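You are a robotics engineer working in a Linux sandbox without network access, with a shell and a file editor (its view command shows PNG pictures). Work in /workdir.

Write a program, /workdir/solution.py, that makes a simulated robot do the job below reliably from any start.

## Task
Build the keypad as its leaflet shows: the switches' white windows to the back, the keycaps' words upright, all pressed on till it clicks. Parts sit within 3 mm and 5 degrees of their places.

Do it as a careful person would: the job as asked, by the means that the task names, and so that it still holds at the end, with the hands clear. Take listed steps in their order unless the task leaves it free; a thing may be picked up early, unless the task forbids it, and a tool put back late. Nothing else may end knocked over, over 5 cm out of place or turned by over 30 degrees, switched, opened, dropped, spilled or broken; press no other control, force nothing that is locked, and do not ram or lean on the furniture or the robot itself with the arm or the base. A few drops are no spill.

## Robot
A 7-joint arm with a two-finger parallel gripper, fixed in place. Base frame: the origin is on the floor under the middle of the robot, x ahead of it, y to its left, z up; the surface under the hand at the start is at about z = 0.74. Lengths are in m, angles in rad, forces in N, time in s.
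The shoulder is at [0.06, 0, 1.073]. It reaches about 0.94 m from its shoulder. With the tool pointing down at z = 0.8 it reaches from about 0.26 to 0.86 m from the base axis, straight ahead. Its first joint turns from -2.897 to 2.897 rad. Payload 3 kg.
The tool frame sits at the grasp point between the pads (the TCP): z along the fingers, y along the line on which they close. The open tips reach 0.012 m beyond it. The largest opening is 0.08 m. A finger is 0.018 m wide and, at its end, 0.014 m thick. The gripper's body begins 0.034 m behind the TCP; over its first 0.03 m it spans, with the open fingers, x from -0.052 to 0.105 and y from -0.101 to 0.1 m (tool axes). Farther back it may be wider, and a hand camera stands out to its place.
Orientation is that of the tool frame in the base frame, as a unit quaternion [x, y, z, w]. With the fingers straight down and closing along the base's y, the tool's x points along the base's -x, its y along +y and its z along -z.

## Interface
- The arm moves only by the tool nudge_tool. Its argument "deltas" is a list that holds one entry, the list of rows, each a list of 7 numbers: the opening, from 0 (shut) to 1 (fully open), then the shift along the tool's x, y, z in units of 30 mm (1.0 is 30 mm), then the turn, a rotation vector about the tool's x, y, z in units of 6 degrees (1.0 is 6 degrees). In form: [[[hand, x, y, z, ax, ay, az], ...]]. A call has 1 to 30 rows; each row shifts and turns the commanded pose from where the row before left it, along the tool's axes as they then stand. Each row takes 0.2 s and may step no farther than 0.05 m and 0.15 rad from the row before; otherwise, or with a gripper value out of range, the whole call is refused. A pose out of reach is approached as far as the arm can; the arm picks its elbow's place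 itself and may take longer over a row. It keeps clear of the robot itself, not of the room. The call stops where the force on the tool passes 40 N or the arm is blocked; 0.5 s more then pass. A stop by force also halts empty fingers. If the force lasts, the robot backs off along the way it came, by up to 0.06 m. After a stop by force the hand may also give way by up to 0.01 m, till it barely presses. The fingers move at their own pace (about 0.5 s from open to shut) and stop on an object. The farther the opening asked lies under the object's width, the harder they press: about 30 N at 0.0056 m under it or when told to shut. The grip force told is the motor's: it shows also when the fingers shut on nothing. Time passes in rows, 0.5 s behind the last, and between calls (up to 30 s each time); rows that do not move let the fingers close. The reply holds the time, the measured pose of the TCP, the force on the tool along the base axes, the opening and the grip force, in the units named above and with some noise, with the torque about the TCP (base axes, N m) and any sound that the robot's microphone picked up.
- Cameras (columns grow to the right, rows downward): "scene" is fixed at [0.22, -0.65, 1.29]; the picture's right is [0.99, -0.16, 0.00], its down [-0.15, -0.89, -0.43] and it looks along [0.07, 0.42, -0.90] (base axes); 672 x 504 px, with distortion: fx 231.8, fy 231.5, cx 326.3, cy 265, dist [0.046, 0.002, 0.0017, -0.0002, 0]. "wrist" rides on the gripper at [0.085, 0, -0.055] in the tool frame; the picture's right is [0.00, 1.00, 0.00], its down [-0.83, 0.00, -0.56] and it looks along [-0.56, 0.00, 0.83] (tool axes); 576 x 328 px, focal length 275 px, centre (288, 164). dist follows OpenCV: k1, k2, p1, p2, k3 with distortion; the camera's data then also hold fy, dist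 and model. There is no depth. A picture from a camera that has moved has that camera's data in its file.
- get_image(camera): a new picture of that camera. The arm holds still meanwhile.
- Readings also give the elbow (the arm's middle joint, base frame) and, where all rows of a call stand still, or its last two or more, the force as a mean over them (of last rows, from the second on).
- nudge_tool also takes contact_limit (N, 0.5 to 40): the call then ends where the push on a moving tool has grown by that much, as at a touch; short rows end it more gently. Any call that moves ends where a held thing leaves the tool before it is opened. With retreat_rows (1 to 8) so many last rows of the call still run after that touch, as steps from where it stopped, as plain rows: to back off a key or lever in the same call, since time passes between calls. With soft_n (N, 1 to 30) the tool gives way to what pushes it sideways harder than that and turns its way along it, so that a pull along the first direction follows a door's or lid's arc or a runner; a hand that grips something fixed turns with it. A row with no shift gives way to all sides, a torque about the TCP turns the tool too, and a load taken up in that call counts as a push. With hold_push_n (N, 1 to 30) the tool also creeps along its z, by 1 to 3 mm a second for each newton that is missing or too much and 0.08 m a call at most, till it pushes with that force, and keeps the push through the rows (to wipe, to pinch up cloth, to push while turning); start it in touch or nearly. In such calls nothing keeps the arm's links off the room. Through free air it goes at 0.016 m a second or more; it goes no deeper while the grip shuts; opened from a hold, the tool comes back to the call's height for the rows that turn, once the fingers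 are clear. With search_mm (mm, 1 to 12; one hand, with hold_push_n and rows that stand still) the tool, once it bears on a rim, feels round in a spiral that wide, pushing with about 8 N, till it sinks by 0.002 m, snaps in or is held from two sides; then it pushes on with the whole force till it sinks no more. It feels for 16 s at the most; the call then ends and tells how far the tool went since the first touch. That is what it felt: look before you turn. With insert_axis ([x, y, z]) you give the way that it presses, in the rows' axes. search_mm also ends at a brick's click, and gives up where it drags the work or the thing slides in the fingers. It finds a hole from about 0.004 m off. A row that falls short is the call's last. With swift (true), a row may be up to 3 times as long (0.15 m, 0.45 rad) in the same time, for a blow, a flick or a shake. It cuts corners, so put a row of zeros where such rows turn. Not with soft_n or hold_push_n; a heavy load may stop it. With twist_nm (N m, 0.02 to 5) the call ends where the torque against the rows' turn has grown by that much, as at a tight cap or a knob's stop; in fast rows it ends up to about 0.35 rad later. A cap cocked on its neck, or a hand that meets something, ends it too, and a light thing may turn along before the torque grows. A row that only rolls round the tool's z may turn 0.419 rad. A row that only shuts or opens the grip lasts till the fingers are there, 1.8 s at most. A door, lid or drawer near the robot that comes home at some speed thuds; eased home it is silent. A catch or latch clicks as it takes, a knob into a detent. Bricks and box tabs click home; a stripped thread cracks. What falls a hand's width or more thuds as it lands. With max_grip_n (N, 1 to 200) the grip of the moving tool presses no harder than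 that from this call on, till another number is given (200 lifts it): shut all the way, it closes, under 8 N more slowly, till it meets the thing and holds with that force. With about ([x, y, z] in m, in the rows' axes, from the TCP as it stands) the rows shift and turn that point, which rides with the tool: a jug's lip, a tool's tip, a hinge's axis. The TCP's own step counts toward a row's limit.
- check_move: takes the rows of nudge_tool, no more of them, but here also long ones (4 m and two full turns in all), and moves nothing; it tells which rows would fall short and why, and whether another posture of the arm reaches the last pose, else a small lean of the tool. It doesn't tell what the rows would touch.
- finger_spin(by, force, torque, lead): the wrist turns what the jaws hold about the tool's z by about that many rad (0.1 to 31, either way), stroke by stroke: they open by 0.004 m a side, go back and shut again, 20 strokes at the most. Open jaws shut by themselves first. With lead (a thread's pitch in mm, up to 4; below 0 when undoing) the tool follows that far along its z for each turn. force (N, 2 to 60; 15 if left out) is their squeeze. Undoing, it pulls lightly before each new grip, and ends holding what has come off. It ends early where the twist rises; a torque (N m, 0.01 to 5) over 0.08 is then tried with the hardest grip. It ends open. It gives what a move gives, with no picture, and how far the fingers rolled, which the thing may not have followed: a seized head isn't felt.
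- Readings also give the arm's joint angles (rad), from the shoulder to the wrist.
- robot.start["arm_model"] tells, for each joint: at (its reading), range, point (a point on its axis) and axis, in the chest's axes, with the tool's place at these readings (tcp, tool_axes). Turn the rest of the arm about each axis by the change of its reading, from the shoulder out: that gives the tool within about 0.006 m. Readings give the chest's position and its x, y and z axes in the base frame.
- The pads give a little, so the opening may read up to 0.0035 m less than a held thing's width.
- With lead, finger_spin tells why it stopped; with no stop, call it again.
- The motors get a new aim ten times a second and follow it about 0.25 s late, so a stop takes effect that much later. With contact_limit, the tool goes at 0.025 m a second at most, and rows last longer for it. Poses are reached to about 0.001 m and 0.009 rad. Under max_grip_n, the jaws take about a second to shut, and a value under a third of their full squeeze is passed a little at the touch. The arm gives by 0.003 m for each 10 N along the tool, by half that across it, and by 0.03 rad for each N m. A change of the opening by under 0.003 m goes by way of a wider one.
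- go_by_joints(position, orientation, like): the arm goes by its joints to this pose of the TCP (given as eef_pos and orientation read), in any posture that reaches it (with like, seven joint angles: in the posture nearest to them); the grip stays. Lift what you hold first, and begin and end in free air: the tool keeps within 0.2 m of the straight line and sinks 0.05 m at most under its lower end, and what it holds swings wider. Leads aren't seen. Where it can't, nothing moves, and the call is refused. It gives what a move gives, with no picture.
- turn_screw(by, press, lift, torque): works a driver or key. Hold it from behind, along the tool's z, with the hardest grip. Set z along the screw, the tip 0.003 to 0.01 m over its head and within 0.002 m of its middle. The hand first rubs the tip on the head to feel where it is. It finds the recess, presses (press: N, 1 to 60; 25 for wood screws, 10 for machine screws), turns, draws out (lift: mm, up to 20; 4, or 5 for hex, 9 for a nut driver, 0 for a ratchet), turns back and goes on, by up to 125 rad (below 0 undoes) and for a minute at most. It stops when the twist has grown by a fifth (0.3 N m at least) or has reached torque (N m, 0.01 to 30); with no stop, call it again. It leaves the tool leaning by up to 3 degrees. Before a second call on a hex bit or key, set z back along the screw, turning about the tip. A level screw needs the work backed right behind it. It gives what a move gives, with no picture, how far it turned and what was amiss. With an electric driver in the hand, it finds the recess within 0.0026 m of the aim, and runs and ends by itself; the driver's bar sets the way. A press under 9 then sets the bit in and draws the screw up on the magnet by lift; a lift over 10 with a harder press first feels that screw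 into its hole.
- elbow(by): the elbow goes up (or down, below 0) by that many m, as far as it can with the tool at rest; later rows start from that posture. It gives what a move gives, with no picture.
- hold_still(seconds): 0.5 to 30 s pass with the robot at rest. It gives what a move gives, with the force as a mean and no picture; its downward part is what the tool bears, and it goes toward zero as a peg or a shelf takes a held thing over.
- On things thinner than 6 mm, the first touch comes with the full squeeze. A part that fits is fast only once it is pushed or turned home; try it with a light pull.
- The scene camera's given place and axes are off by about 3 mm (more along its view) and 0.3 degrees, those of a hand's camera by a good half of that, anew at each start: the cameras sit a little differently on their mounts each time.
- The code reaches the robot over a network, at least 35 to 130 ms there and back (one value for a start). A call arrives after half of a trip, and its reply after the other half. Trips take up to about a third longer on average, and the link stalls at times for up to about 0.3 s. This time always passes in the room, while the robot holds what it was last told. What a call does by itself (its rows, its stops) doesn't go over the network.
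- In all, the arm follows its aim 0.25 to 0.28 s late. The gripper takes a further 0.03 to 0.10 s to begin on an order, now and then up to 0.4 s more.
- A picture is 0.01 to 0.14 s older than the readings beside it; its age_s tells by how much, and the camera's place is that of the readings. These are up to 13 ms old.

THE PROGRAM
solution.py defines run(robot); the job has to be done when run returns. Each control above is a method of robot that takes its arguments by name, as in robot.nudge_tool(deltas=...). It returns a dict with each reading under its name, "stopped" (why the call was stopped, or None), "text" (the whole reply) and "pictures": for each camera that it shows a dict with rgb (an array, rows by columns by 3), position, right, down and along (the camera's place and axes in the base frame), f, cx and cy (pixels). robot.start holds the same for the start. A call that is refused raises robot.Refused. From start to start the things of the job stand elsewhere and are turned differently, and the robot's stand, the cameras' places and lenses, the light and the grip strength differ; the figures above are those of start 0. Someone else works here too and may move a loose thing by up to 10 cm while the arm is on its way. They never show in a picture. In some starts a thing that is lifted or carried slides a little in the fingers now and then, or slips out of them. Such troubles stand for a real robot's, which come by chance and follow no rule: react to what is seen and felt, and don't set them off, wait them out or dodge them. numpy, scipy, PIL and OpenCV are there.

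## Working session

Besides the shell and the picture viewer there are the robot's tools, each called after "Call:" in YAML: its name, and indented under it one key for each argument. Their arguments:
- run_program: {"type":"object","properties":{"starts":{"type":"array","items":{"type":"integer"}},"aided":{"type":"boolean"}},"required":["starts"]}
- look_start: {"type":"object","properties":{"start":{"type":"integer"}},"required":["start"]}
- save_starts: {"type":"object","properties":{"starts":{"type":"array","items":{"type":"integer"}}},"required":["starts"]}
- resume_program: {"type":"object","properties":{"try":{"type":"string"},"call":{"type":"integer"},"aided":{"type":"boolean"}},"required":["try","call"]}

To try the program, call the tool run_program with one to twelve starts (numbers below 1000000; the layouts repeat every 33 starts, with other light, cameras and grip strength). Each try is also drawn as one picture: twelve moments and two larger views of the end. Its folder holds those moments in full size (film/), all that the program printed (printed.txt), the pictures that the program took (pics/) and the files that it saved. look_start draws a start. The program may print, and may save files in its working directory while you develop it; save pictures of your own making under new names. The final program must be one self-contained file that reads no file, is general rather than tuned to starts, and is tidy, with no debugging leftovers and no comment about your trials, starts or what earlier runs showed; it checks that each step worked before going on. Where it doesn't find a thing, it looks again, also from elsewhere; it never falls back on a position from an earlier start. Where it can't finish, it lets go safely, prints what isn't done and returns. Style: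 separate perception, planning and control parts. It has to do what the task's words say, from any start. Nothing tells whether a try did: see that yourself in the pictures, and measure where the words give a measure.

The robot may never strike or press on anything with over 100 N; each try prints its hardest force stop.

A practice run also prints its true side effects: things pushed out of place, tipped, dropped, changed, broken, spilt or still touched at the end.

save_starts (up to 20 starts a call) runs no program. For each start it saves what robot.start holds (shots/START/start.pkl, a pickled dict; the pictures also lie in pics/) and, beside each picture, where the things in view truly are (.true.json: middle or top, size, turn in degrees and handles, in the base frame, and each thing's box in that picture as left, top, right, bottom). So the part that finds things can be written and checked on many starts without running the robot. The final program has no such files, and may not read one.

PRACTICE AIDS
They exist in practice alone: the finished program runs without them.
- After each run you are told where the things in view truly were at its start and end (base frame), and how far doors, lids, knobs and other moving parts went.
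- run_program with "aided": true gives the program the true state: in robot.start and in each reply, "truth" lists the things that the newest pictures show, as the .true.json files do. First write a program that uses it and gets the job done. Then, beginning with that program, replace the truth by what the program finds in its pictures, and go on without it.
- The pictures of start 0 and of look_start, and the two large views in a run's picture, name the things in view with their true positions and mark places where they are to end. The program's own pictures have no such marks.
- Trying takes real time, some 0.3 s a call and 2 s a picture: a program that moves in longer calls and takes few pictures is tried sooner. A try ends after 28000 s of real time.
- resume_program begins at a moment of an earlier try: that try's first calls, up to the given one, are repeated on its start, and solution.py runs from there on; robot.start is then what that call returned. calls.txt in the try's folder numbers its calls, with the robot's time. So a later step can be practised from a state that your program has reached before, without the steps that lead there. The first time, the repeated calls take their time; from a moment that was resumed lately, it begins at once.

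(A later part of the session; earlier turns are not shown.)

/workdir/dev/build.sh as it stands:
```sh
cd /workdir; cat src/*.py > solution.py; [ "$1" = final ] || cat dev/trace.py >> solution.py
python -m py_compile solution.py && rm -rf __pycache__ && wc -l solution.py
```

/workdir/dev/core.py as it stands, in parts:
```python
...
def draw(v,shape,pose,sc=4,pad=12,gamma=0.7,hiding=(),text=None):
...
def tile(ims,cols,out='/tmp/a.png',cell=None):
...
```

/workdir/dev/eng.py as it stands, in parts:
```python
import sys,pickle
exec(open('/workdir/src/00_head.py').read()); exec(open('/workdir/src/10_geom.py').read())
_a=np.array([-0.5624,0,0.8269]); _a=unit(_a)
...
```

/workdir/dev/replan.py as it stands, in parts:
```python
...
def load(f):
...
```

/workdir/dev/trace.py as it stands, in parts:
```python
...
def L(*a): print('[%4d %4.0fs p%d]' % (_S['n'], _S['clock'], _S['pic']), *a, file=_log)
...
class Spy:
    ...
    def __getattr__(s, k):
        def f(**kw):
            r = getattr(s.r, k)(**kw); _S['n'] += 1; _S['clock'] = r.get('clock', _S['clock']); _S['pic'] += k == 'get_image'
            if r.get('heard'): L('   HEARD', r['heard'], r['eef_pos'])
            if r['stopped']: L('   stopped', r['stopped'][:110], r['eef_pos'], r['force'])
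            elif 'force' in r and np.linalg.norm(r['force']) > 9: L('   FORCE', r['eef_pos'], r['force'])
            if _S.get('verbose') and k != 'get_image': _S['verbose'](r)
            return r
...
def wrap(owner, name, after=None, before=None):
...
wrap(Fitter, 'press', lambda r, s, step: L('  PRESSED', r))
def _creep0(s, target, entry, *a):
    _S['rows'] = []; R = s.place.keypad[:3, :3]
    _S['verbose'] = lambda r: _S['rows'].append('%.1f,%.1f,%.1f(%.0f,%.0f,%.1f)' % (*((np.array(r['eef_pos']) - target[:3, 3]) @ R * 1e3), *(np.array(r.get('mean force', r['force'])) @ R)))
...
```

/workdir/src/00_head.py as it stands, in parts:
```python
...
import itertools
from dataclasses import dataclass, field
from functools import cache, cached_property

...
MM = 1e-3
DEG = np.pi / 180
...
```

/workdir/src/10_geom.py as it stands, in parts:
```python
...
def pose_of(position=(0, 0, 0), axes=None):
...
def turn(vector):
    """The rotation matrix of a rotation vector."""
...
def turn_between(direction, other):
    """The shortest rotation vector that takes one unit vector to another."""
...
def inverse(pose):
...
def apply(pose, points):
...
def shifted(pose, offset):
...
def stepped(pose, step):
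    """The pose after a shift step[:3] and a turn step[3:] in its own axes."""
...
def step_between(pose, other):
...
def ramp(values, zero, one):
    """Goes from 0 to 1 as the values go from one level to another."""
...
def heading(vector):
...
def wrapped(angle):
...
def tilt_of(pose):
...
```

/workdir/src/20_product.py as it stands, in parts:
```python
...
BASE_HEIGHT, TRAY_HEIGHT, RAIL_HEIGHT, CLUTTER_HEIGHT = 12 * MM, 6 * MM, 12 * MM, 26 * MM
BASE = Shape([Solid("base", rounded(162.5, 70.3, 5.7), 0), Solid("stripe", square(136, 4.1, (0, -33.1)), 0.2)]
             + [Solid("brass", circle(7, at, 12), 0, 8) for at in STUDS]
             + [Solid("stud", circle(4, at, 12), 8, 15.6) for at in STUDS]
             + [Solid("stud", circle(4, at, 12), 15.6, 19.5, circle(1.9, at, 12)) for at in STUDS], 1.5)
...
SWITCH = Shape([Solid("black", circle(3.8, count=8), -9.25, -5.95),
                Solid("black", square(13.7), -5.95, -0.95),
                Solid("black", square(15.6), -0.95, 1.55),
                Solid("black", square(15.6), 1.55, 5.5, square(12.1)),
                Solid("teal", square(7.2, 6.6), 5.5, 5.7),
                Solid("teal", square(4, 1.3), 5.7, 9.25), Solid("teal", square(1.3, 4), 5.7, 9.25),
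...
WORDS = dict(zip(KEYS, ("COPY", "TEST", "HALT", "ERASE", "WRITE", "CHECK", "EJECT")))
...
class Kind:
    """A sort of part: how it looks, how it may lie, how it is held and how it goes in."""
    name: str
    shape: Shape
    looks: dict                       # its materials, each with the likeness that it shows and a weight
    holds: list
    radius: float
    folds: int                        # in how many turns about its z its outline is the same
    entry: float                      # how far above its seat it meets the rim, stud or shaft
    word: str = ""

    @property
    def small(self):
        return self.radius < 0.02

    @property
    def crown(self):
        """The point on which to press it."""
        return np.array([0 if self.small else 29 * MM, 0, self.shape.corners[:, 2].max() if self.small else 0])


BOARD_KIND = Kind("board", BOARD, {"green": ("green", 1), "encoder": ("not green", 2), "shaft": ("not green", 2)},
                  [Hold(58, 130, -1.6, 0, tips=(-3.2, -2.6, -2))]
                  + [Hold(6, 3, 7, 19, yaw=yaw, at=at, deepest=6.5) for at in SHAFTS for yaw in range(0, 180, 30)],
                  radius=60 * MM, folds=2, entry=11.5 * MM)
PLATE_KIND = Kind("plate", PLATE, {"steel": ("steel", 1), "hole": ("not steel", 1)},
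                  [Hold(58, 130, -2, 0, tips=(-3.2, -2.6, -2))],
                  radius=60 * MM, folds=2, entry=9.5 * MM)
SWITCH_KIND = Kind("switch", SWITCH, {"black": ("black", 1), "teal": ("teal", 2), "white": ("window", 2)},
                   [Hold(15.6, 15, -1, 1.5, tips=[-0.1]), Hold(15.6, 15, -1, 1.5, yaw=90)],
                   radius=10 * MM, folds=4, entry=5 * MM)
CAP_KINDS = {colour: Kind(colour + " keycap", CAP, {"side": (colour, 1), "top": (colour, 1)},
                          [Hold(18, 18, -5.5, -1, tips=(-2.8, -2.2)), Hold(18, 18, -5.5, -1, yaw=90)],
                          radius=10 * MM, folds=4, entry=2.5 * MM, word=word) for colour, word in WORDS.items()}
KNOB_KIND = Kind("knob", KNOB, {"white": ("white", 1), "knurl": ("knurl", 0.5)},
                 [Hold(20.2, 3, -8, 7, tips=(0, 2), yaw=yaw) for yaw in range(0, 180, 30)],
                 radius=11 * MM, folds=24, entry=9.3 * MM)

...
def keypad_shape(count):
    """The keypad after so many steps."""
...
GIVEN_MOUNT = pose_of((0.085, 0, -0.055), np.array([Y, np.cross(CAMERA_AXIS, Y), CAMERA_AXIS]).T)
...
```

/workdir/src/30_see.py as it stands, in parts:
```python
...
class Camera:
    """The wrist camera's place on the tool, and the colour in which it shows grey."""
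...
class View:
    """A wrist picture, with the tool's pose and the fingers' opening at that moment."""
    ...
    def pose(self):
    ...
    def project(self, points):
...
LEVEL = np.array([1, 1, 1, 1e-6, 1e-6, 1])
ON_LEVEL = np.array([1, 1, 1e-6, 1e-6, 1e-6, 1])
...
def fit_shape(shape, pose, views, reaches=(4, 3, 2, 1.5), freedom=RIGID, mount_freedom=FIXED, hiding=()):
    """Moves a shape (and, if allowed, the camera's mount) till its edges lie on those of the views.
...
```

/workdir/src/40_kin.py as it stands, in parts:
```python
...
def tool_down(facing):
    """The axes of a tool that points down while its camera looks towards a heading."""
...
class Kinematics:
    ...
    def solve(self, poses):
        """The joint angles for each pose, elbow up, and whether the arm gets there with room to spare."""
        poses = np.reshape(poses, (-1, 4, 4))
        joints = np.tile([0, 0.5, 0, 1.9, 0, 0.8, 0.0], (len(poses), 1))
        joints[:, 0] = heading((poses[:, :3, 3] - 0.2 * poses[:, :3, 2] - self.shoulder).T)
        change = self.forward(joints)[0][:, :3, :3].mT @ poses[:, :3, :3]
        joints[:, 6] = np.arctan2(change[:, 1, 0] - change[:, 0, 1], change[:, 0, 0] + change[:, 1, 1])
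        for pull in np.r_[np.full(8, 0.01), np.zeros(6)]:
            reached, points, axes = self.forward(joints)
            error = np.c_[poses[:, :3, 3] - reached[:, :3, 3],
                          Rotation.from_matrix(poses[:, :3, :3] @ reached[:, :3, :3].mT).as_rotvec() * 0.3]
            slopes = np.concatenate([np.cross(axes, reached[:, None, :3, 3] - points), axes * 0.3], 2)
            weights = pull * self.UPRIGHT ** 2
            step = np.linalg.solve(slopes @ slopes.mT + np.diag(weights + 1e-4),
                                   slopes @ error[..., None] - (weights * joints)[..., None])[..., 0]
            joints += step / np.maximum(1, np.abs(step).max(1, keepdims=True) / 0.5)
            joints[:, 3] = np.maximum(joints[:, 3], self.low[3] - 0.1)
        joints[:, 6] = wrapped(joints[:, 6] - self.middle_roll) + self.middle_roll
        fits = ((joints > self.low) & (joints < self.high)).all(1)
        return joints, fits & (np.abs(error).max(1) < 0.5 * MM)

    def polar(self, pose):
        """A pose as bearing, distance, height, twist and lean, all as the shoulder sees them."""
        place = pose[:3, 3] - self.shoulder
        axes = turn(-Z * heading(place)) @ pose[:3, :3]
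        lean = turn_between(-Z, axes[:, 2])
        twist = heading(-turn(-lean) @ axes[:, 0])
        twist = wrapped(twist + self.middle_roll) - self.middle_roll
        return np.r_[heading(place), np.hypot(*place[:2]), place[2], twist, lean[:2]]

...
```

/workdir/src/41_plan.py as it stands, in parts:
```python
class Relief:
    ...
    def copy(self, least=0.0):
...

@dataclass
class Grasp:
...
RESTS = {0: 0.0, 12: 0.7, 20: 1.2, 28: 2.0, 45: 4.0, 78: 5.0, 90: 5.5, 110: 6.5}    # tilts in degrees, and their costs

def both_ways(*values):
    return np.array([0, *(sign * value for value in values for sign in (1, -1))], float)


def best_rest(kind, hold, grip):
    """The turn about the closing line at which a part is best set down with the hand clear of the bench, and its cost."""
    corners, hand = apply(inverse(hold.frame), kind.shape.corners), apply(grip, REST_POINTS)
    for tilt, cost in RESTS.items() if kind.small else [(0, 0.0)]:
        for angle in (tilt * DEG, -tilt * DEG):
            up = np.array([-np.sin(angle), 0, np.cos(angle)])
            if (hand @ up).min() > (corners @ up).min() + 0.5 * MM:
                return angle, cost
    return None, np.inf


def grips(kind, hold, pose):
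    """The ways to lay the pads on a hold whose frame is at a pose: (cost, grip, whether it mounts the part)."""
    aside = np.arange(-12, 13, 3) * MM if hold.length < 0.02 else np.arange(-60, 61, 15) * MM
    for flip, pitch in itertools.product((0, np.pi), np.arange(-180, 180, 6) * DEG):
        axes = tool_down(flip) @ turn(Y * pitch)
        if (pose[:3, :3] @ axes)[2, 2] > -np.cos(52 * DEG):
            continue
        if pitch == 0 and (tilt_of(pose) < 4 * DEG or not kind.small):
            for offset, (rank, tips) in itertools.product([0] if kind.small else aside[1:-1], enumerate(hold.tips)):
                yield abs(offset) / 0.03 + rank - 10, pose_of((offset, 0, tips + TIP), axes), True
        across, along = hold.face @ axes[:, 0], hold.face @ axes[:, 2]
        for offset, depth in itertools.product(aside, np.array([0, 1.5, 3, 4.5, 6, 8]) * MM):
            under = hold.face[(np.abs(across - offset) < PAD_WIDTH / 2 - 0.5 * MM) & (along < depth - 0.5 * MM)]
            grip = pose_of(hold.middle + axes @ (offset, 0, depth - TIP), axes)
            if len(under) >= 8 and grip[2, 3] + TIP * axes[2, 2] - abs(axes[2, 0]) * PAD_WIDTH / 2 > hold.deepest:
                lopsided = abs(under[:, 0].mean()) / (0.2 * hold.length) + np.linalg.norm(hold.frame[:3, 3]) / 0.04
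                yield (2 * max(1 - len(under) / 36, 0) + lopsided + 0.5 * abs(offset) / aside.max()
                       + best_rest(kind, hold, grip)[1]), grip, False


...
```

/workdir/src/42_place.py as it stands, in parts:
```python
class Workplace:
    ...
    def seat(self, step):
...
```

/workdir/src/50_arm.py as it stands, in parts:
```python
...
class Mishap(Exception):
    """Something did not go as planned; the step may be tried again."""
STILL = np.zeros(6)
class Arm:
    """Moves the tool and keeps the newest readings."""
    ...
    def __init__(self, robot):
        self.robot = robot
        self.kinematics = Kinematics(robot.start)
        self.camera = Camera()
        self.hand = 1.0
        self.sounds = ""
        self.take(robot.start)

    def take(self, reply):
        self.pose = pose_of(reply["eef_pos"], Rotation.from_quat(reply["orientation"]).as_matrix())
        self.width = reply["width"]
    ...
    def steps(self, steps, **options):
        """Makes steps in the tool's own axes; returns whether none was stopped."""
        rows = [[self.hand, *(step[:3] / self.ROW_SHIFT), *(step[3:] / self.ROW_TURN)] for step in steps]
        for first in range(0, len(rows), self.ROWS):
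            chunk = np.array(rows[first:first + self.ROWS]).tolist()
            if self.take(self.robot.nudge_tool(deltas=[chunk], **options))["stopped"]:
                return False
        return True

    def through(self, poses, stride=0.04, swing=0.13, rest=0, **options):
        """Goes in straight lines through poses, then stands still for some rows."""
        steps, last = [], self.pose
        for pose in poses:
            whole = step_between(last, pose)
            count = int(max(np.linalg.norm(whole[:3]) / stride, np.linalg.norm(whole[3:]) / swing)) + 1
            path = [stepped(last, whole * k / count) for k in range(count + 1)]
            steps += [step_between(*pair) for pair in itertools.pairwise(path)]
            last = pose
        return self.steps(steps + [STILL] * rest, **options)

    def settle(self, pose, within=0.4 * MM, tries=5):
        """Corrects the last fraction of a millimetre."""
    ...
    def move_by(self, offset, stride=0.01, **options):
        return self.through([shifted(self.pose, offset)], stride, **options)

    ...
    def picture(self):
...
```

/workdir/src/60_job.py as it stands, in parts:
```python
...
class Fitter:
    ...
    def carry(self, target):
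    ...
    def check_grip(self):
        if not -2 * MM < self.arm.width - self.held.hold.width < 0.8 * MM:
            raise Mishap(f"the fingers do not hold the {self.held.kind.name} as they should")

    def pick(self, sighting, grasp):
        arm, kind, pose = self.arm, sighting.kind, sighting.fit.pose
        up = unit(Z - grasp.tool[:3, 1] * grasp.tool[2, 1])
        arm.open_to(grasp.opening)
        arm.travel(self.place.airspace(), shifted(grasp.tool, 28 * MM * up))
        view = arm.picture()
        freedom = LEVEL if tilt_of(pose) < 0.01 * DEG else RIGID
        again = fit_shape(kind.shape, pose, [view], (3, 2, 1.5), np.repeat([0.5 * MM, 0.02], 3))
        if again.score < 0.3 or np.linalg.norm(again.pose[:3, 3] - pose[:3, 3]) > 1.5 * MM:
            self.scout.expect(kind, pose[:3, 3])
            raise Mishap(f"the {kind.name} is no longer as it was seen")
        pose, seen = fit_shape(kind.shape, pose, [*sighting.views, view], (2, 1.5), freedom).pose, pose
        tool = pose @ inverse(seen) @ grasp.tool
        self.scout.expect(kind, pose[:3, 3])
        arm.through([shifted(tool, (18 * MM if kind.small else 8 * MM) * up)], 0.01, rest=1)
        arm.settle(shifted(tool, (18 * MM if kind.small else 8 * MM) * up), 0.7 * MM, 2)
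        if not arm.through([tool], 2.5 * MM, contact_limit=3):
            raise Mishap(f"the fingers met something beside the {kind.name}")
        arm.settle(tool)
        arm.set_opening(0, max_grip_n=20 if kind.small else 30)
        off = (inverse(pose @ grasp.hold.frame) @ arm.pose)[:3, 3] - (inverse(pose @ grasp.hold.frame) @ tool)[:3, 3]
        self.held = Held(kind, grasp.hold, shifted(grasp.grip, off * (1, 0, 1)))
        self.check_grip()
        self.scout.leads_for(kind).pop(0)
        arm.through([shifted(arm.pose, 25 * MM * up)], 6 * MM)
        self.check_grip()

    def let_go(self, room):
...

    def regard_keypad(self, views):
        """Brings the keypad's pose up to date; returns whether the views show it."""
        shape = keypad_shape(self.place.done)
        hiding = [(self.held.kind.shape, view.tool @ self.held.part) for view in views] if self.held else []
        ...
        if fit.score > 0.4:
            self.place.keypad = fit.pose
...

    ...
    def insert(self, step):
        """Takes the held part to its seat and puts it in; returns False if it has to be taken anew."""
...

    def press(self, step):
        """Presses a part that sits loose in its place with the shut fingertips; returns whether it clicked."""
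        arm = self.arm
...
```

```bash
cd /workdir/dev && cat > rv.py <<'E'
from core import *
import json
class Run:
    def __init__(s,pat):
        s.dir=sorted(glob.glob('/workdir/runs/'+pat+'*'))[-1]; s.st=pickle.load(open(s.dir+'/state.pkl','rb'))
        s.files=[f for f in sorted(glob.glob(s.dir+'/pics/*_wrist.png'),key=lambda f:int(os.path.basename(f).split('_')[0]))][1:]
        s.cam=Camera(); s.cam.mount=s.st['mount']; s.cam.grey=s.st['grey']
    def __getitem__(s,n):
        f=s.files[n-1]; tool,w=s.st['views'][n]; j=json.load(open(f[:-4]+'.json')); P=tool@GIVEN_MOUNT
        v=View(dict(rgb=cv2.imread(f)[...,::-1],f=j['f'],cx=j['cx'],cy=j['cy'],position=P[:3,3],right=P[:3,0],down=P[:3,1],along=P[:3,2]),w,s.cam); v.no=n; v.j=j; return v
def bgr(v): return v.rgb[...,::-1].astype(np.uint8)
E
python - <<'E'
from rv import *
r=Run('023_start56'); ims=[]
print(r[37].j, step_between(GIVEN_MOUNT,r.cam.mount)*1e3)
for n in (37,58,62,66,70,74):
    v=r[n]; im=draw(v,SWITCH,v.tool@inverse(pose_of((0,0,12.2*MM),tool_down(0))),5,10); c=v.project(apply(v.tool@inverse(pose_of((0,0,12.2*MM),tool_down(0))),SWITCH.corners)); lo=(c.min(0)-10).astype(int); hi=(c.max(0)+10).astype(int)
    ims.append(np.vstack([im,cv2.resize(np.uint8((v.rgb[lo[1]:hi[1],lo[0]:hi[0],::-1]/255)**.55*255),None,fx=5,fy=5,interpolation=cv2.INTER_CUBIC)]))
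tile(ims,6,cell=(300,640))
# calibration residuals
cal=[r[n] for n in (3,4,5,6,7)]; B=r.st['frame']@pose_of(Z*BASE_HEIGHT)
for n in (3,4,5,6,7,8,9,12,13,17):
    f=fit_shape(BASE,B,[r[n]],(4,3,2,1.5),ON_LEVEL); g=fit_shape(BASE,B,[r[n]],(4,3,2,1.5),LEVEL); print(n,'%.2f'%f.score,step_between(B,f.pose)[[0,1,5]]*1e3,'%.2f'%g.score,step_between(B,g.pose)[[0,1,2,5]]*1e3, 'eye',apply(inverse(B),r[n].pose[:3,3])*1e3)
E
```

```text
{'position': [0.5773, -0.1032, 0.8753], 'right': [-0.9998, 0.0202, -0.0062], 'down': [0.0134, 0.8308, 0.5563], 'along': [0.0165, 0.5561, -0.8309], 'f': 275.1, 'cx': 288.0, 'cy': 164.0, 'age_s': 0.039} [ 1.83  0.47 -0.29  3.42 -3.9   2.29]
3 0.77 [-0.16 -0.    0.35] 0.78 [-0.13  0.01  0.23  0.2 ] eye [ -2.62 -26.45 168.36]
4 0.84 [0.01 0.   0.84] 0.85 [ 0.05 -0.03 -0.32  0.85] eye [-99.13   0.77 152.01]
5 0.62 [ 0.04 -0.08 -2.08] 0.64 [ 0.06 -0.22  0.23 -1.97] eye [  -0.29 -109.92  130.3 ]
6 0.82 [-0.01  0.18 -0.86] 0.82 [-0.02  0.18 -0.04 -0.89] eye [100.63   0.76 150.31]
7 0.80 [ 0.07 -0.15 -0.3 ] 0.81 [ 0.06 -0.19 -0.27  0.03] eye [ 29.75  -1.29 171.35]
8 0.68 [1.3  1.23 2.84] 0.68 [ 2.22 -0.25  1.39 -4.17] eye [ 167.74 -257.93  276.82]
9 0.66 [ 1.2  -0.8  -1.08] 0.69 [ 0.9  -2.16  1.59  0.07] eye [ -39.15 -259.82  279.74]
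12 0.73 [-0.49 -0.57  1.32] 0.73 [-0.51 -0.6   0.17  1.38] eye [-42.05 -19.95 278.6 ]
13 0.74 [-1.03  1.68  3.4 ] 0.76 [0.51 1.31 1.85 3.79] eye [167.25 -20.15 280.1 ]
17 0.67 [ 0.68  0.93 -1.67] 0.70 [0.31 0.19 1.07 2.4 ] eye [ -85.95 -123.04  183.5 ]
```

View /tmp/a.png

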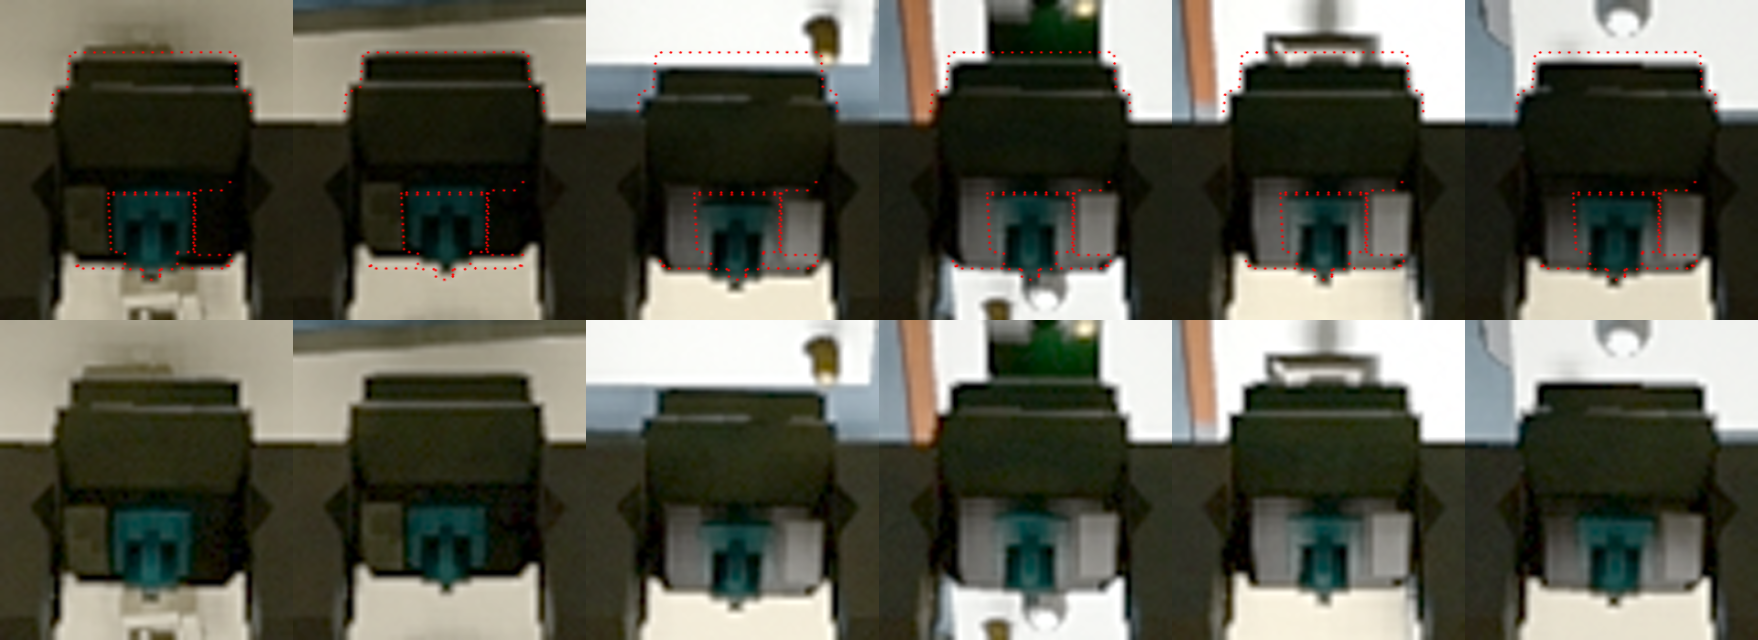

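```bash
cd /workdir && cat > solution.py <<'E'
import sys
sys.path.insert(0,'/workdir/dev')
from core import *
def run(robot):
    a=Arm(robot); a.hand=0; a.steps([STILL]*2); R=turn(Z*-90.9*DEG)
    a.move_by(-0.01*Z,0.005,rest=2); P0=a.pose.copy(); cmd=np.zeros(3)
    def mv(ds,rest=2,**k):
        nonlocal cmd
        a.steps([np.r_[(R@d*MM)@P0[:3,:3],0,0,0] for d in np.array(ds,float)]+[STILL]*rest,**k); cmd=cmd+np.sum(ds,0)
        return '%.1f,%.1f,%.1f'%tuple((a.pose[:3,3]-P0[:3,3])@R/MM-cmd)
    print('down1',*[mv([(0,0,-1)]) for _ in range(10)])
    print('up/down10 rows1',*[mv([(0,0,s)]*10) for s in (1,-1,1,-1)])
    print('up/down10 rows2.5',*[mv([(0,0,s*2.5)]*4) for s in (1,-1,1,-1)])
    print('up/down3',*[mv([(0,0,s)]*3) for s in (1,-1,1,-1)])
    print('wait',*[mv([(0,0,0)]*5) for s in range(3)])
    print('x',*[mv([(s*.4,0,0)]) for s in (1,1,1,1,1,-1,-1,-1,-1,-1,-1,-1,-1)])
    print('y',*[mv([(0,s*.4,0)]) for s in (1,1,1,1,1,-1,-1,-1,-1,-1,-1,-1,-1)])
    mv([(0,0,10)])
    print('down2',*[mv([(0,0,-2)]) for _ in range(5)])
    mv([(0,0,10)])
    print('down0.5',*[mv([(0,0,-.5)]) for _ in range(12)])
    mv([(0,0,6)])
    print('down1 norest',*[mv([(0,0,-1)],0) for _ in range(8)])
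E
python - <<'E'
import re
print(open('/workdir/runs/023_start56/calls.txt').read().split('\n')[161:165])
E
```

```text
['162 272.8 s nudge_tool', '163 272.9 s get_image', '164 274.9 s nudge_tool', '165 276.2 s nudge_tool']
```

Call:
resume_program:
  try: "023_start56"
  call: 162

```text
start 56: the program ran to its end; ended at 384 s after 81 calls; force stops 0; side effects: kp switch3 is still touched; picture: runs/024_start56/film.png
truly, at the start (base frame, m): keypad board middle [0.431, 0.068, 0.753], turned -18.0 degrees; switch plate middle [0.732, -0.1, 0.754], turned -89.0 degrees; key switch middle [0.688, 0.163, 0.749], turned -105.0 degrees; red keycap middle [0.426, -0.061, 0.745], turned 61.0 degrees; key switch middle [0.459, 0.204, 0.749], turned 67.0 degrees; green keycap middle [0.799, -0.299, 0.745], turned 15.0 degrees; key switch middle [0.395, -0.124, 0.749], turned 30.0 degrees; yellow keycap middle [0.447, -0.145, 0.745], turned -166.0 degrees; key switch middle [0.548, 0.037, 0.755], turned -133.0 degrees; blue keycap middle [0.738, -0.319, 0.745], turned -40.0 degrees; key switch middle [0.643, 0.181, 0.749], turned 64.0 degrees; white keycap middle [0.566, -0.225, 0.751], turned -179.0 degrees; key switch middle [0.62, 0.071, 0.754], turned -134.0 degrees; purple keycap middle [0.511, -0.284, 0.749], turned -91.0 degrees; key switch middle [0.775, 0.1, 0.749], turned -163.0 degrees; orange keycap middle [0.483, -0.064, 0.745], turned 129.0 degrees
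truly, at the end (base frame, m): keypad board middle [0.561, -0.106, 0.769], turned -90.0 degrees; switch plate middle [0.565, -0.108, 0.771], turned -90.0 degrees; red keycap middle [0.426, -0.061, 0.745], turned 61.0 degrees; key switch middle [0.459, 0.204, 0.749], turned 67.0 degrees; green keycap middle [0.799, -0.299, 0.745], turned 15.0 degrees; key switch middle [0.395, -0.124, 0.749], turned 30.0 degrees; yellow keycap middle [0.447, -0.145, 0.745], turned -166.0 degrees; key switch middle [0.578, -0.017, 0.79], turned -91.0 degrees; blue keycap middle [0.738, -0.319, 0.745], turned -40.0 degrees; key switch middle [0.643, 0.181, 0.749], turned 64.0 degrees; white keycap middle [0.566, -0.225, 0.751], turned -179.0 degrees; purple keycap middle [0.511, -0.284, 0.749], turned -91.0 degrees; key switch middle [0.775, 0.1, 0.749], turned -163.0 degrees; orange keycap middle [0.483, -0.064, 0.745], turned 129.0 degrees; knurled knob middle [0.72, -0.231, 0.748], turned -128.0 degrees; knurled knob middle [0.562, -0.302, 0.754], turned -147.0 degrees
down1 -0.8,-0.3,-0.1 -1.2,-0.3,-0.0 -1.1,-0.3,-0.2 -1.1,-0.4,-0.1 -1.3,-0.5,-0.0 -0.1,-0.0,-0.0 -0.1,0.1,0.1 0.3,-1.0,-0.1 0.3,-0.4,-0.4 0.2,-0.4,-0.2
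up/down10 rows1 -0.4,-0.6,-0.5 -0.5,-0.7,-0.4 0.1,-0.8,-0.4 -0.8,-0.1,-0.4
up/down10 rows2.5 -0.3,-0.1,-0.8 -1.5,-0.8,-0.4 -1.1,-0.6,-0.4 -1.1,-0.8,-0.6
up/down3 -0.9,0.2,-0.1 -1.3,0.2,0.1 -0.1,-0.6,-0.8 0.0,-0.7,-0.2
wait 0.0,-0.7,-0.2 0.0,-0.7,-0.2 0.0,-0.7,-0.2
x -0.4,-0.7,-0.2 0.1,-0.8,-0.4 -0.3,-0.7,-0.3 -0.7,-0.8,-0.3 0.0,-0.4,-0.3 0.4,-0.4,-0.2 -0.5,0.3,-0.1 -0.2,0.4,-0.1 0.2,0.4,-0.1 -0.6,-0.5,-0.3 -0.2,-0.5,-0.3 -0.5,-0.9,-0.2 -0.5,-0.1,-0.4
y -0.5,-0.5,-0.3 -0.5,-0.9,-0.3 -1.0,-0.4,-0.2 -1.0,-0.8,-0.2 -1.0,-1.2,-0.2 -1.0,-0.8,-0.2 -1.0,-0.3,-0.2 -1.0,-0.0,-0.2 -1.0,0.4,-0.2 -0.4,0.2,-0.4 -0.7,0.4,-1.4 -1.1,-0.2,-0.5 -1.1,0.2,-0.5
down2 0.0,-0.8,-0.4 0.1,-0.7,-0.5 0.0,-0.9,-0.6 -0.2,-0.7,-0.5 -0.2,-0.8,-0.6
down0.5 -0.5,-1.0,0.7 -0.7,-1.0,0.5 -0.5,-1.0,-0.2 -0.8,-0.1,0.5 -0.7,-0.0,-0.2 -0.7,-0.0,0.3 -0.8,-0.0,-0.1 -0.8,-0.0,0.4 -0.8,-0.0,-0.1 -0.8,-0.0,0.4 -0.7,0.3,-0.1 -0.7,0.2,0.4
down1 norest 0.7,-0.8,-0.4 0.3,0.1,-0.5 0.3,0.2,-0.8 0.4,0.3,-0.6 -0.7,-0.2,-0.6 -0.6,-0.2,-0.7 -0.7,-0.3,-0.8 -0.6,-0.2,0.4
```

```bash
cd /workdir && python - <<'E'
def sub(p,*pairs):
    s=open(p).read()
    for a,b in pairs:
        assert s.count(a)==1,(p,a,s.count(a))
        s=s.replace(a,b)
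    open(p,'w').write(s)
open('dev/ed.py','w').write('''def sub(p,*pairs):
    p='/workdir/'+p; s=open(p).read()
    for a,b in pairs:
        assert s.count(a)==1,(p,a,s.count(a))
        s=s.replace(a,b)
    open(p,'w').write(s)
def between(p,a,b,new):
    p='/workdir/'+p; s=open(p).read(); i=s.index(a); j=s.index(b,i) if b else len(s)
    open(p,'w').write(s[:i]+new+s[j:])
''')
import sys; sys.path.insert(0,'dev')
from ed import *
sub('src/50_arm.py',
('''        self.take(robot.start)

''','''        self.take(robot.start)
        self.aim = self.pose              # the commanded pose, round which friction scatters the true one

'''),
('''        rows = [[self.hand, *(step[:3] / self.ROW_SHIFT), *(step[3:] / self.ROW_TURN)] for step in steps]
        for first in range(0, len(rows), self.ROWS):
            chunk = np.array(rows[first:first + self.ROWS]).tolist()
            if self.take(self.robot.nudge_tool(deltas=[chunk], **options))["stopped"]:
                return False
        return True
''','''        for first in range(0, len(steps), self.ROWS):
            chunk = np.array(steps[first:first + self.ROWS])
            rows = np.c_[np.full(len(chunk), self.hand), chunk[:, :3] / self.ROW_SHIFT, chunk[:, 3:] / self.ROW_TURN]
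            stopped = self.take(self.robot.nudge_tool(deltas=[rows.tolist()], **options))["stopped"]
            self.aim = self.pose if stopped or "hold_push_n" in options else reduce(stepped, chunk, self.aim)
            if stopped:
                return False
            if np.linalg.norm(self.force) < 1.5:
                lag = step_between(self.aim, self.pose)
                self.aim = stepped(self.aim, lag * (0.2 + 0.8 * ramp(np.linalg.norm(lag[:3]), 1.3 * MM, 2.5 * MM)))
        return True
'''),
("steps, last = [], self.pose","steps, last = [], self.aim"),
("return self.through([shifted(self.pose, offset)], stride, **options)","return self.through([shifted(self.aim, offset)], stride, **options)"),
)
sub('src/00_head.py',("from functools import cache, cached_property","from functools import cache, cached_property, reduce"),("dataclass, field","dataclass"))
sub('src/20_product.py',
('''    word: str = ""
''','''    rests: dict                       # tilts in degrees at which it may be set down, and their costs
    word: str = ""
'''),
("radius=60 * MM, folds=2, entry=11.5 * MM)","radius=60 * MM, folds=2, entry=11.5 * MM, rests={0: 0})"),
("radius=60 * MM, folds=2, entry=9.5 * MM)","radius=60 * MM, folds=2, entry=9.5 * MM, rests={0: 0})"),
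("folds=4, entry=5 * MM)","folds=4, entry=5 * MM, rests={0: 0, 33.5: 2, 78: 5, 90: 5.5, 118: 7})"),
("folds=4, entry=2.5 * MM, word=word) for colour, word in WORDS.items()}","folds=4, entry=2.5 * MM, rests={0: 0, 12: 1, 24: 2, 90: 5, 108: 6}, word=word)\n             for colour, word in WORDS.items()}"),
("folds=24, entry=9.3 * MM)","folds=24, entry=9.3 * MM, rests={0: 0, 12: 1, 24: 2, 90: 5})"))
between('src/41_plan.py','RESTS = ','def both_ways','')
sub('src/41_plan.py',("for tilt, cost in RESTS.items() if kind.small else [(0, 0.0)]:","for tilt, cost in kind.rests.items():"),
("        if pitch == 0 and (tilt_of(pose) < 4 * DEG or not kind.small):","        if pitch == 0 and (abs(pose[2, 1]) < np.sin(5 * DEG) or not kind.small):"))
sub('src/40_kin.py',('''        fits = ((joints > self.low) & (joints < self.high)).all(1)
''','''        fits = ((joints > self.low) & (joints < self.high)).all(1)
        fits &= np.abs(self.twists(poses) + self.middle_roll) < self.high[6] - self.middle_roll
'''),
('''    def polar(self, pose):''','''    def twists(self, poses):
        """How far the camera, were the tool set plumb, would face away from straight outward."""
        across, along = poses[..., :3, 0], poses[..., :3, 2]
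        plumb = across + across[..., 2:] / (1 - along[..., 2:]) * (along - Z)
        return wrapped(heading(-plumb.T) - heading((poses[..., :3, 3] - self.shoulder).T) + self.middle_roll) - self.middle_roll

    def polar(self, pose):'''),
('''        axes = turn(-Z * heading(place)) @ pose[:3, :3]
        lean = turn_between(-Z, axes[:, 2])
        twist = heading(-turn(-lean) @ axes[:, 0])
        twist = wrapped(twist + self.middle_roll) - self.middle_roll
        return np.r_[heading(place), np.hypot(*place[:2]), place[2], twist, lean[:2]]''','''        lean = turn_between(-Z, turn(-Z * heading(place)) @ pose[:3, 2])
        return np.r_[heading(place), np.hypot(*place[:2]), place[2], self.twists(pose), lean[:2]]'''))
sub('src/60_job.py',
("        if not -2 * MM < self.arm.width - self.held.hold.width < 0.8 * MM:","        hold = self.held.hold\n        if not (-3.2 if hold.length < 4 * MM else -2) * MM < self.arm.width - hold.width < 0.8 * MM:"),
("        arm.through([shifted(tool, (18 * MM if kind.small else 8 * MM) * up)], 0.01, rest=1)\n        arm.settle(shifted(tool, (18 * MM if kind.small else 8 * MM) * up), 0.7 * MM, 2)\n","        arm.through([shifted(tool, 20 * MM * up)], rest=1)\n"),
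("        arm.settle(tool)\n","        arm.settle(tool, 0.5 * MM, 3)\n"),
("arm.through([shifted(arm.pose, 25 * MM * up)], 6 * MM)","arm.move_by(25 * MM * up, 6 * MM)"))
between('src/60_job.py','    def regard_keypad','    def press','''    def regard_keypad(self, views, least_change=0.0):
        """Brings the keypad's pose up to date; returns whether the views show it."""
        place = self.place
        hiding = [(self.held.kind.shape, view.tool @ self.held.part) for view in views] if self.held else []
        fit = fit_shape(keypad_shape(place.done), place.keypad, views, (6, 4, 3, 2, 1.5), ON_LEVEL, hiding=hiding)
        if fit.score > 0.4 and np.linalg.norm(step_between(place.keypad, fit.pose)[[0, 1, 5]] * (1, 1, 0.07)) > least_change:
            place.keypad = fit.pose
        return fit.score > 0.4

    def regard_held(self, view):
        """Brings the grip up to date; returns whether the part still sits fit for mounting."""
        held = self.held
        freedom = np.array([1, 1e-3, 1e-5, 1e-3, 1e-3, 1e-3] if held.kind.small else [1, 3e-4, 1, 0.01, 1, 2e-3])
        frame = view.tool @ inverse(held.grip)
        fit = fit_shape(held.kind.shape, frame, [view], (4, 3, 2, 1.5), freedom)
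        if held.kind.small:
            return fit.score > 0.3 and abs(step_between(frame, fit.pose)[0]) < 2 * MM
        held.grip = inverse(fit.pose) @ view.tool
        return fit.score > 0.4

    def insert(self, step):
        """Takes the held part to its seat and puts it in; returns False if it has to be taken anew."""
        arm, place, held, kind = self.arm, self.place, self.held, step.kind
        seated = place.seat(step) @ held.grip
        aside = -45 * MM * seated[:3, 0] + 40 * MM * Z if kind.small else -0.125 * place.keypad[:3, 1] + 0.11 * Z
        self.carry(shifted(seated, aside))
        view = arm.picture()
        if not self.regard_keypad([view], 0 if kind.small else 2.5 * MM):
            raise Mishap("the keypad is no longer where it was")
        if not self.regard_held(view):
            return False
        seated = shifted(place.seat(step) @ held.grip, STRESS())
        self.carry(shifted(seated, (kind.entry + 6 * MM) * Z))
        arm.through([shifted(seated, (kind.entry + 1 * MM) * Z)], 2 * MM, rest=3)
        arm.sounds, unloaded = "", arm.force
        entered = lambda: "snap" in arm.sounds or arm.pose[2, 3] - seated[2, 3] < max(kind.entry - 2.2 * MM, 1 * MM)
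        self.creep(seated, unloaded, 3.0, entered)
        if not entered():
            arm.steps([STILL] * 3, hold_push_n=self.PUSH, search_mm=3)
        if not entered():
            arm.move_by(20 * MM * Z)
            return False
        self.creep(seated, unloaded, self.PUSH, lambda: "snap" in arm.sounds)
        clicked = "snap" in arm.sounds
        self.let_go(step.room)
        if not clicked and kind is not BOARD_KIND:
            self.press(step)
        return True

    def creep(self, seated, unloaded, push, done):
        """Lowers the held part in small steps, giving way to side forces, till it bears with a push or is done."""
        arm = self.arm
        for _ in range(25):
            left, force = arm.pose[2, 3] - seated[2, 3], arm.force - unloaded
            if done() or force[2] > push or left < -2.5 * MM:
                return
            sideways = force * (1, 1, 0) * 0.15 * MM * ramp(np.hypot(*force[:2]), 0.7, 1.5)
            down = np.clip((push + 1 - force[2]) * 0.25 * MM, 0.4 * MM, 1.5 * MM if left > 3 * MM else 0.8 * MM)
            arm.move_by(sideways - down * Z, rest=2)

''')
between('dev/trace.py','def _creep0','_init =','''def _creep0(s, target, *a):
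    _S['rows'] = []; R = s.place.keypad[:3, :3]
    _S['verbose'] = lambda r: _S['rows'].append('%.1f,%.1f,%.1f(%.0f,%.0f,%.1f)' % (*((np.array(r['eef_pos']) - target[:3, 3]) @ R * 1e3), *(np.array(r.get('mean force', r['force'])) @ R)))
def _creep1(r, *a): _S['verbose'] = None; _S['rows'] and L('  creep', ' '.join(_S['rows']))
wrap(Fitter, 'creep', _creep1, _creep0)
_rng = np.random.default_rng(0)
def STRESS():
    a = _rng.uniform(0, 6.28); v = np.array([np.cos(a), np.sin(a), 0]) * 1.3 * MM; L('  stress', v @ _S['scout'].place.keypad[:3, :3] * 1e3); return v
''')
sub('dev/trace.py',("            if r['stopped']: L(","            if 'search_mm' in kw: L('   SEARCH', r['eef_pos'], r['force'], ' | '.join(l for l in r['text'].split('\\n') if l.split(':')[0] not in ('clock','eef_pos','orientation','force','mean force','ft_torque','width','grip_force','joint angles','elbow','chest position','chest axes') and not l.startswith('joints allow'))[:300])\n            elif r['stopped']: L("))
E
sh dev/build.sh
```

```text
1606 solution.py
```

Call:
run_program:
  starts: [58,56]

```text
start 58: the program ran to its end; ended at 125 s after 62 calls; force stops 0; side effects: none; picture: runs/025_start58/film.png
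truly, at the start (base frame, m): keypad board middle [0.707, -0.074, 0.765], turned 49.0 degrees; switch plate middle [0.759, -0.054, 0.754], turned -90.0 degrees; key switch middle [0.669, 0.217, 0.749], turned 99.0 degrees; red keycap middle [0.352, -0.246, 0.745], turned 3.0 degrees; key switch middle [0.637, 0.051, 0.749], turned 7.0 degrees; green keycap middle [0.656, -0.209, 0.751], turned 153.0 degrees; key switch middle [0.575, 0.146, 0.754], turned -172.0 degrees; yellow keycap middle [0.777, 0.104, 0.745], turned -169.0 degrees; key switch middle [0.482, 0.066, 0.749], turned 97.0 degrees; blue keycap middle [0.454, -0.196, 0.745], turned -175.0 degrees; key switch middle [0.484, -0.087, 0.749], turned 45.0 degrees; white keycap middle [0.423, -0.001, 0.745], turned 91.0 degrees; key switch middle [0.471, 0.009, 0.749], turned -130.0 degrees; purple keycap middle [0.399, -0.091, 0.745], turned -154.0 degrees; key switch middle [0.653, 0.267, 0.749], turned 143.0 degrees; orange keycap middle [0.747, -0.265, 0.745], turned 80.0 degrees
truly, at the end (base frame, m): keypad board middle [0.462, 0.194, 0.751], turned -84.0 degrees; switch plate middle [0.759, -0.054, 0.754], turned -90.0 degrees; key switch middle [0.669, 0.217, 0.749], turned 99.0 degrees; red keycap middle [0.352, -0.246, 0.745], turned 3.0 degrees; key switch middle [0.637, 0.051, 0.749], turned 7.0 degrees; green keycap middle [0.656, -0.209, 0.751], turned 153.0 degrees; key switch middle [0.575, 0.146, 0.754], turned -172.0 degrees; yellow keycap middle [0.777, 0.104, 0.745], turned -169.0 degrees; key switch middle [0.482, 0.066, 0.749], turned 97.0 degrees; blue keycap middle [0.454, -0.196, 0.745], turned -175.0 degrees; key switch middle [0.484, -0.087, 0.749], turned 45.0 degrees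; white keycap middle [0.423, -0.001, 0.745], turned 91.0 degrees; key switch middle [0.471, 0.009, 0.749], turned -130.0 degrees; purple keycap middle [0.399, -0.091, 0.745], turned -154.0 degrees; key switch middle [0.653, 0.267, 0.749], turned 143.0 degrees; orange keycap middle [0.747, -0.265, 0.745], turned 80.0 degrees
board: the arm was stopped on its way
e 1197, in travel
    raise Mishap("the arm was stopped on its way")
<run_path>.Mishap: the arm was stopped on its way

During handling of the above exception, another exception occurred:

Traceback (most recent call last):
  File "solution.py", line 1602, in run
    try: _run(Spy(robot))
         ~~~~^^^^^^^^^^^^
  File "solution.py", line 1523, in run
    fitter.recover()
    ~~~~~~~~~~~~~~^^
  File "solution.py", line 1504, in recover
    self.set_down()
    ~~~~~~~~~~~~~^^
  File "solution.py", line 1409, in set_down
    self.carry(shifted(tool, 12 * MM * Z))
    ~~~~~~~~~~^^^^^^^^^^^^^^^^^^^^^^^^^^^^
  File "solution.py", line 1366, in carry
    self.check_grip()
    ~~~~~~~~~~~~~~~^^
  File "solution.py", line 1371, in check_grip
    raise Mishap(f"the fingers do not hold the {self.held.kind.name} as they should")
<run_path>.Mishap: the fingers do not hold the board as they should

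start 56: the program ran to its end; ended at 1294 s after 596 calls; force stops 0; side effects: none; picture: runs/025_start56/film.png
truly, at the start (base frame, m): keypad board middle [0.431, 0.068, 0.753], turned -18.0 degrees; switch plate middle [0.732, -0.1, 0.754], turned -89.0 degrees; key switch middle [0.688, 0.163, 0.749], turned -105.0 degrees; red keycap middle [0.426, -0.061, 0.745], turned 61.0 degrees; key switch middle [0.459, 0.204, 0.749], turned 67.0 degrees; green keycap middle [0.799, -0.299, 0.745], turned 15.0 degrees; key switch middle [0.395, -0.124, 0.749], turned 30.0 degrees; yellow keycap middle [0.447, -0.145, 0.745], turned -166.0 degrees; key switch middle [0.548, 0.037, 0.755], turned -133.0 degrees; blue keycap middle [0.738, -0.319, 0.745], turned -40.0 degrees; key switch middle [0.643, 0.181, 0.749], turned 64.0 degrees; white keycap middle [0.566, -0.225, 0.751], turned -179.0 degrees; key switch middle [0.62, 0.071, 0.754], turned -134.0 degrees; purple keycap middle [0.511, -0.284, 0.749], turned -91.0 degrees; key switch middle [0.775, 0.1, 0.749], turned -163.0 degrees; orange keycap middle [0.483, -0.064, 0.745], turned 129.0 degrees
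truly, at the end (base frame, m): keypad board middle [0.565, -0.102, 0.769], turned -91.0 degrees; switch plate middle [0.48, -0.108, 0.757], turned 17.0 degrees; red keycap middle [0.43, -0.137, 0.765], turned 16.0 degrees; key switch middle [0.474, -0.126, 0.761], turned 16.0 degrees; green keycap middle [0.451, -0.131, 0.768], turned 16.0 degrees; key switch middle [0.495, -0.12, 0.764], turned 16.0 degrees; yellow keycap middle [0.45, -0.146, 0.745], turned -167.0 degrees; blue keycap middle [0.738, -0.319, 0.745], turned -40.0 degrees; white keycap middle [0.432, -0.104, 0.763], turned 16.0 degrees; purple keycap middle [0.453, -0.098, 0.766], turned 16.0 degrees; orange keycap middle [0.474, -0.091, 0.77], turned 16.0 degrees; knurled knob middle [0.72, -0.231, 0.748], turned -128.0 degrees; knurled knob middle [0.562, -0.302, 0.754], turned -147.0 degrees; keycap board middle [0.6, -0.297, 0.743], turned -93.0 degrees; copper heat sink middle [0.622, -0.434, 0.756], turned -90.0 degrees; copper heat sink middle [0.694, -0.434, 0.756], turned -90.0 degrees
board: the board is no longer as it was seen
switch for the orange key: the fingers met something beside the switch
yellow keycap: the yellow keycap is no longer as it was seen
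yellow keycap: the yellow keycap is no longer as it was seen
yellow keycap: the fingers met something beside the yellow keycap
yellow keycap: no yellow keycap is to be seen
Not done: yellow keycap, blue keycap, front knob, back knob
```

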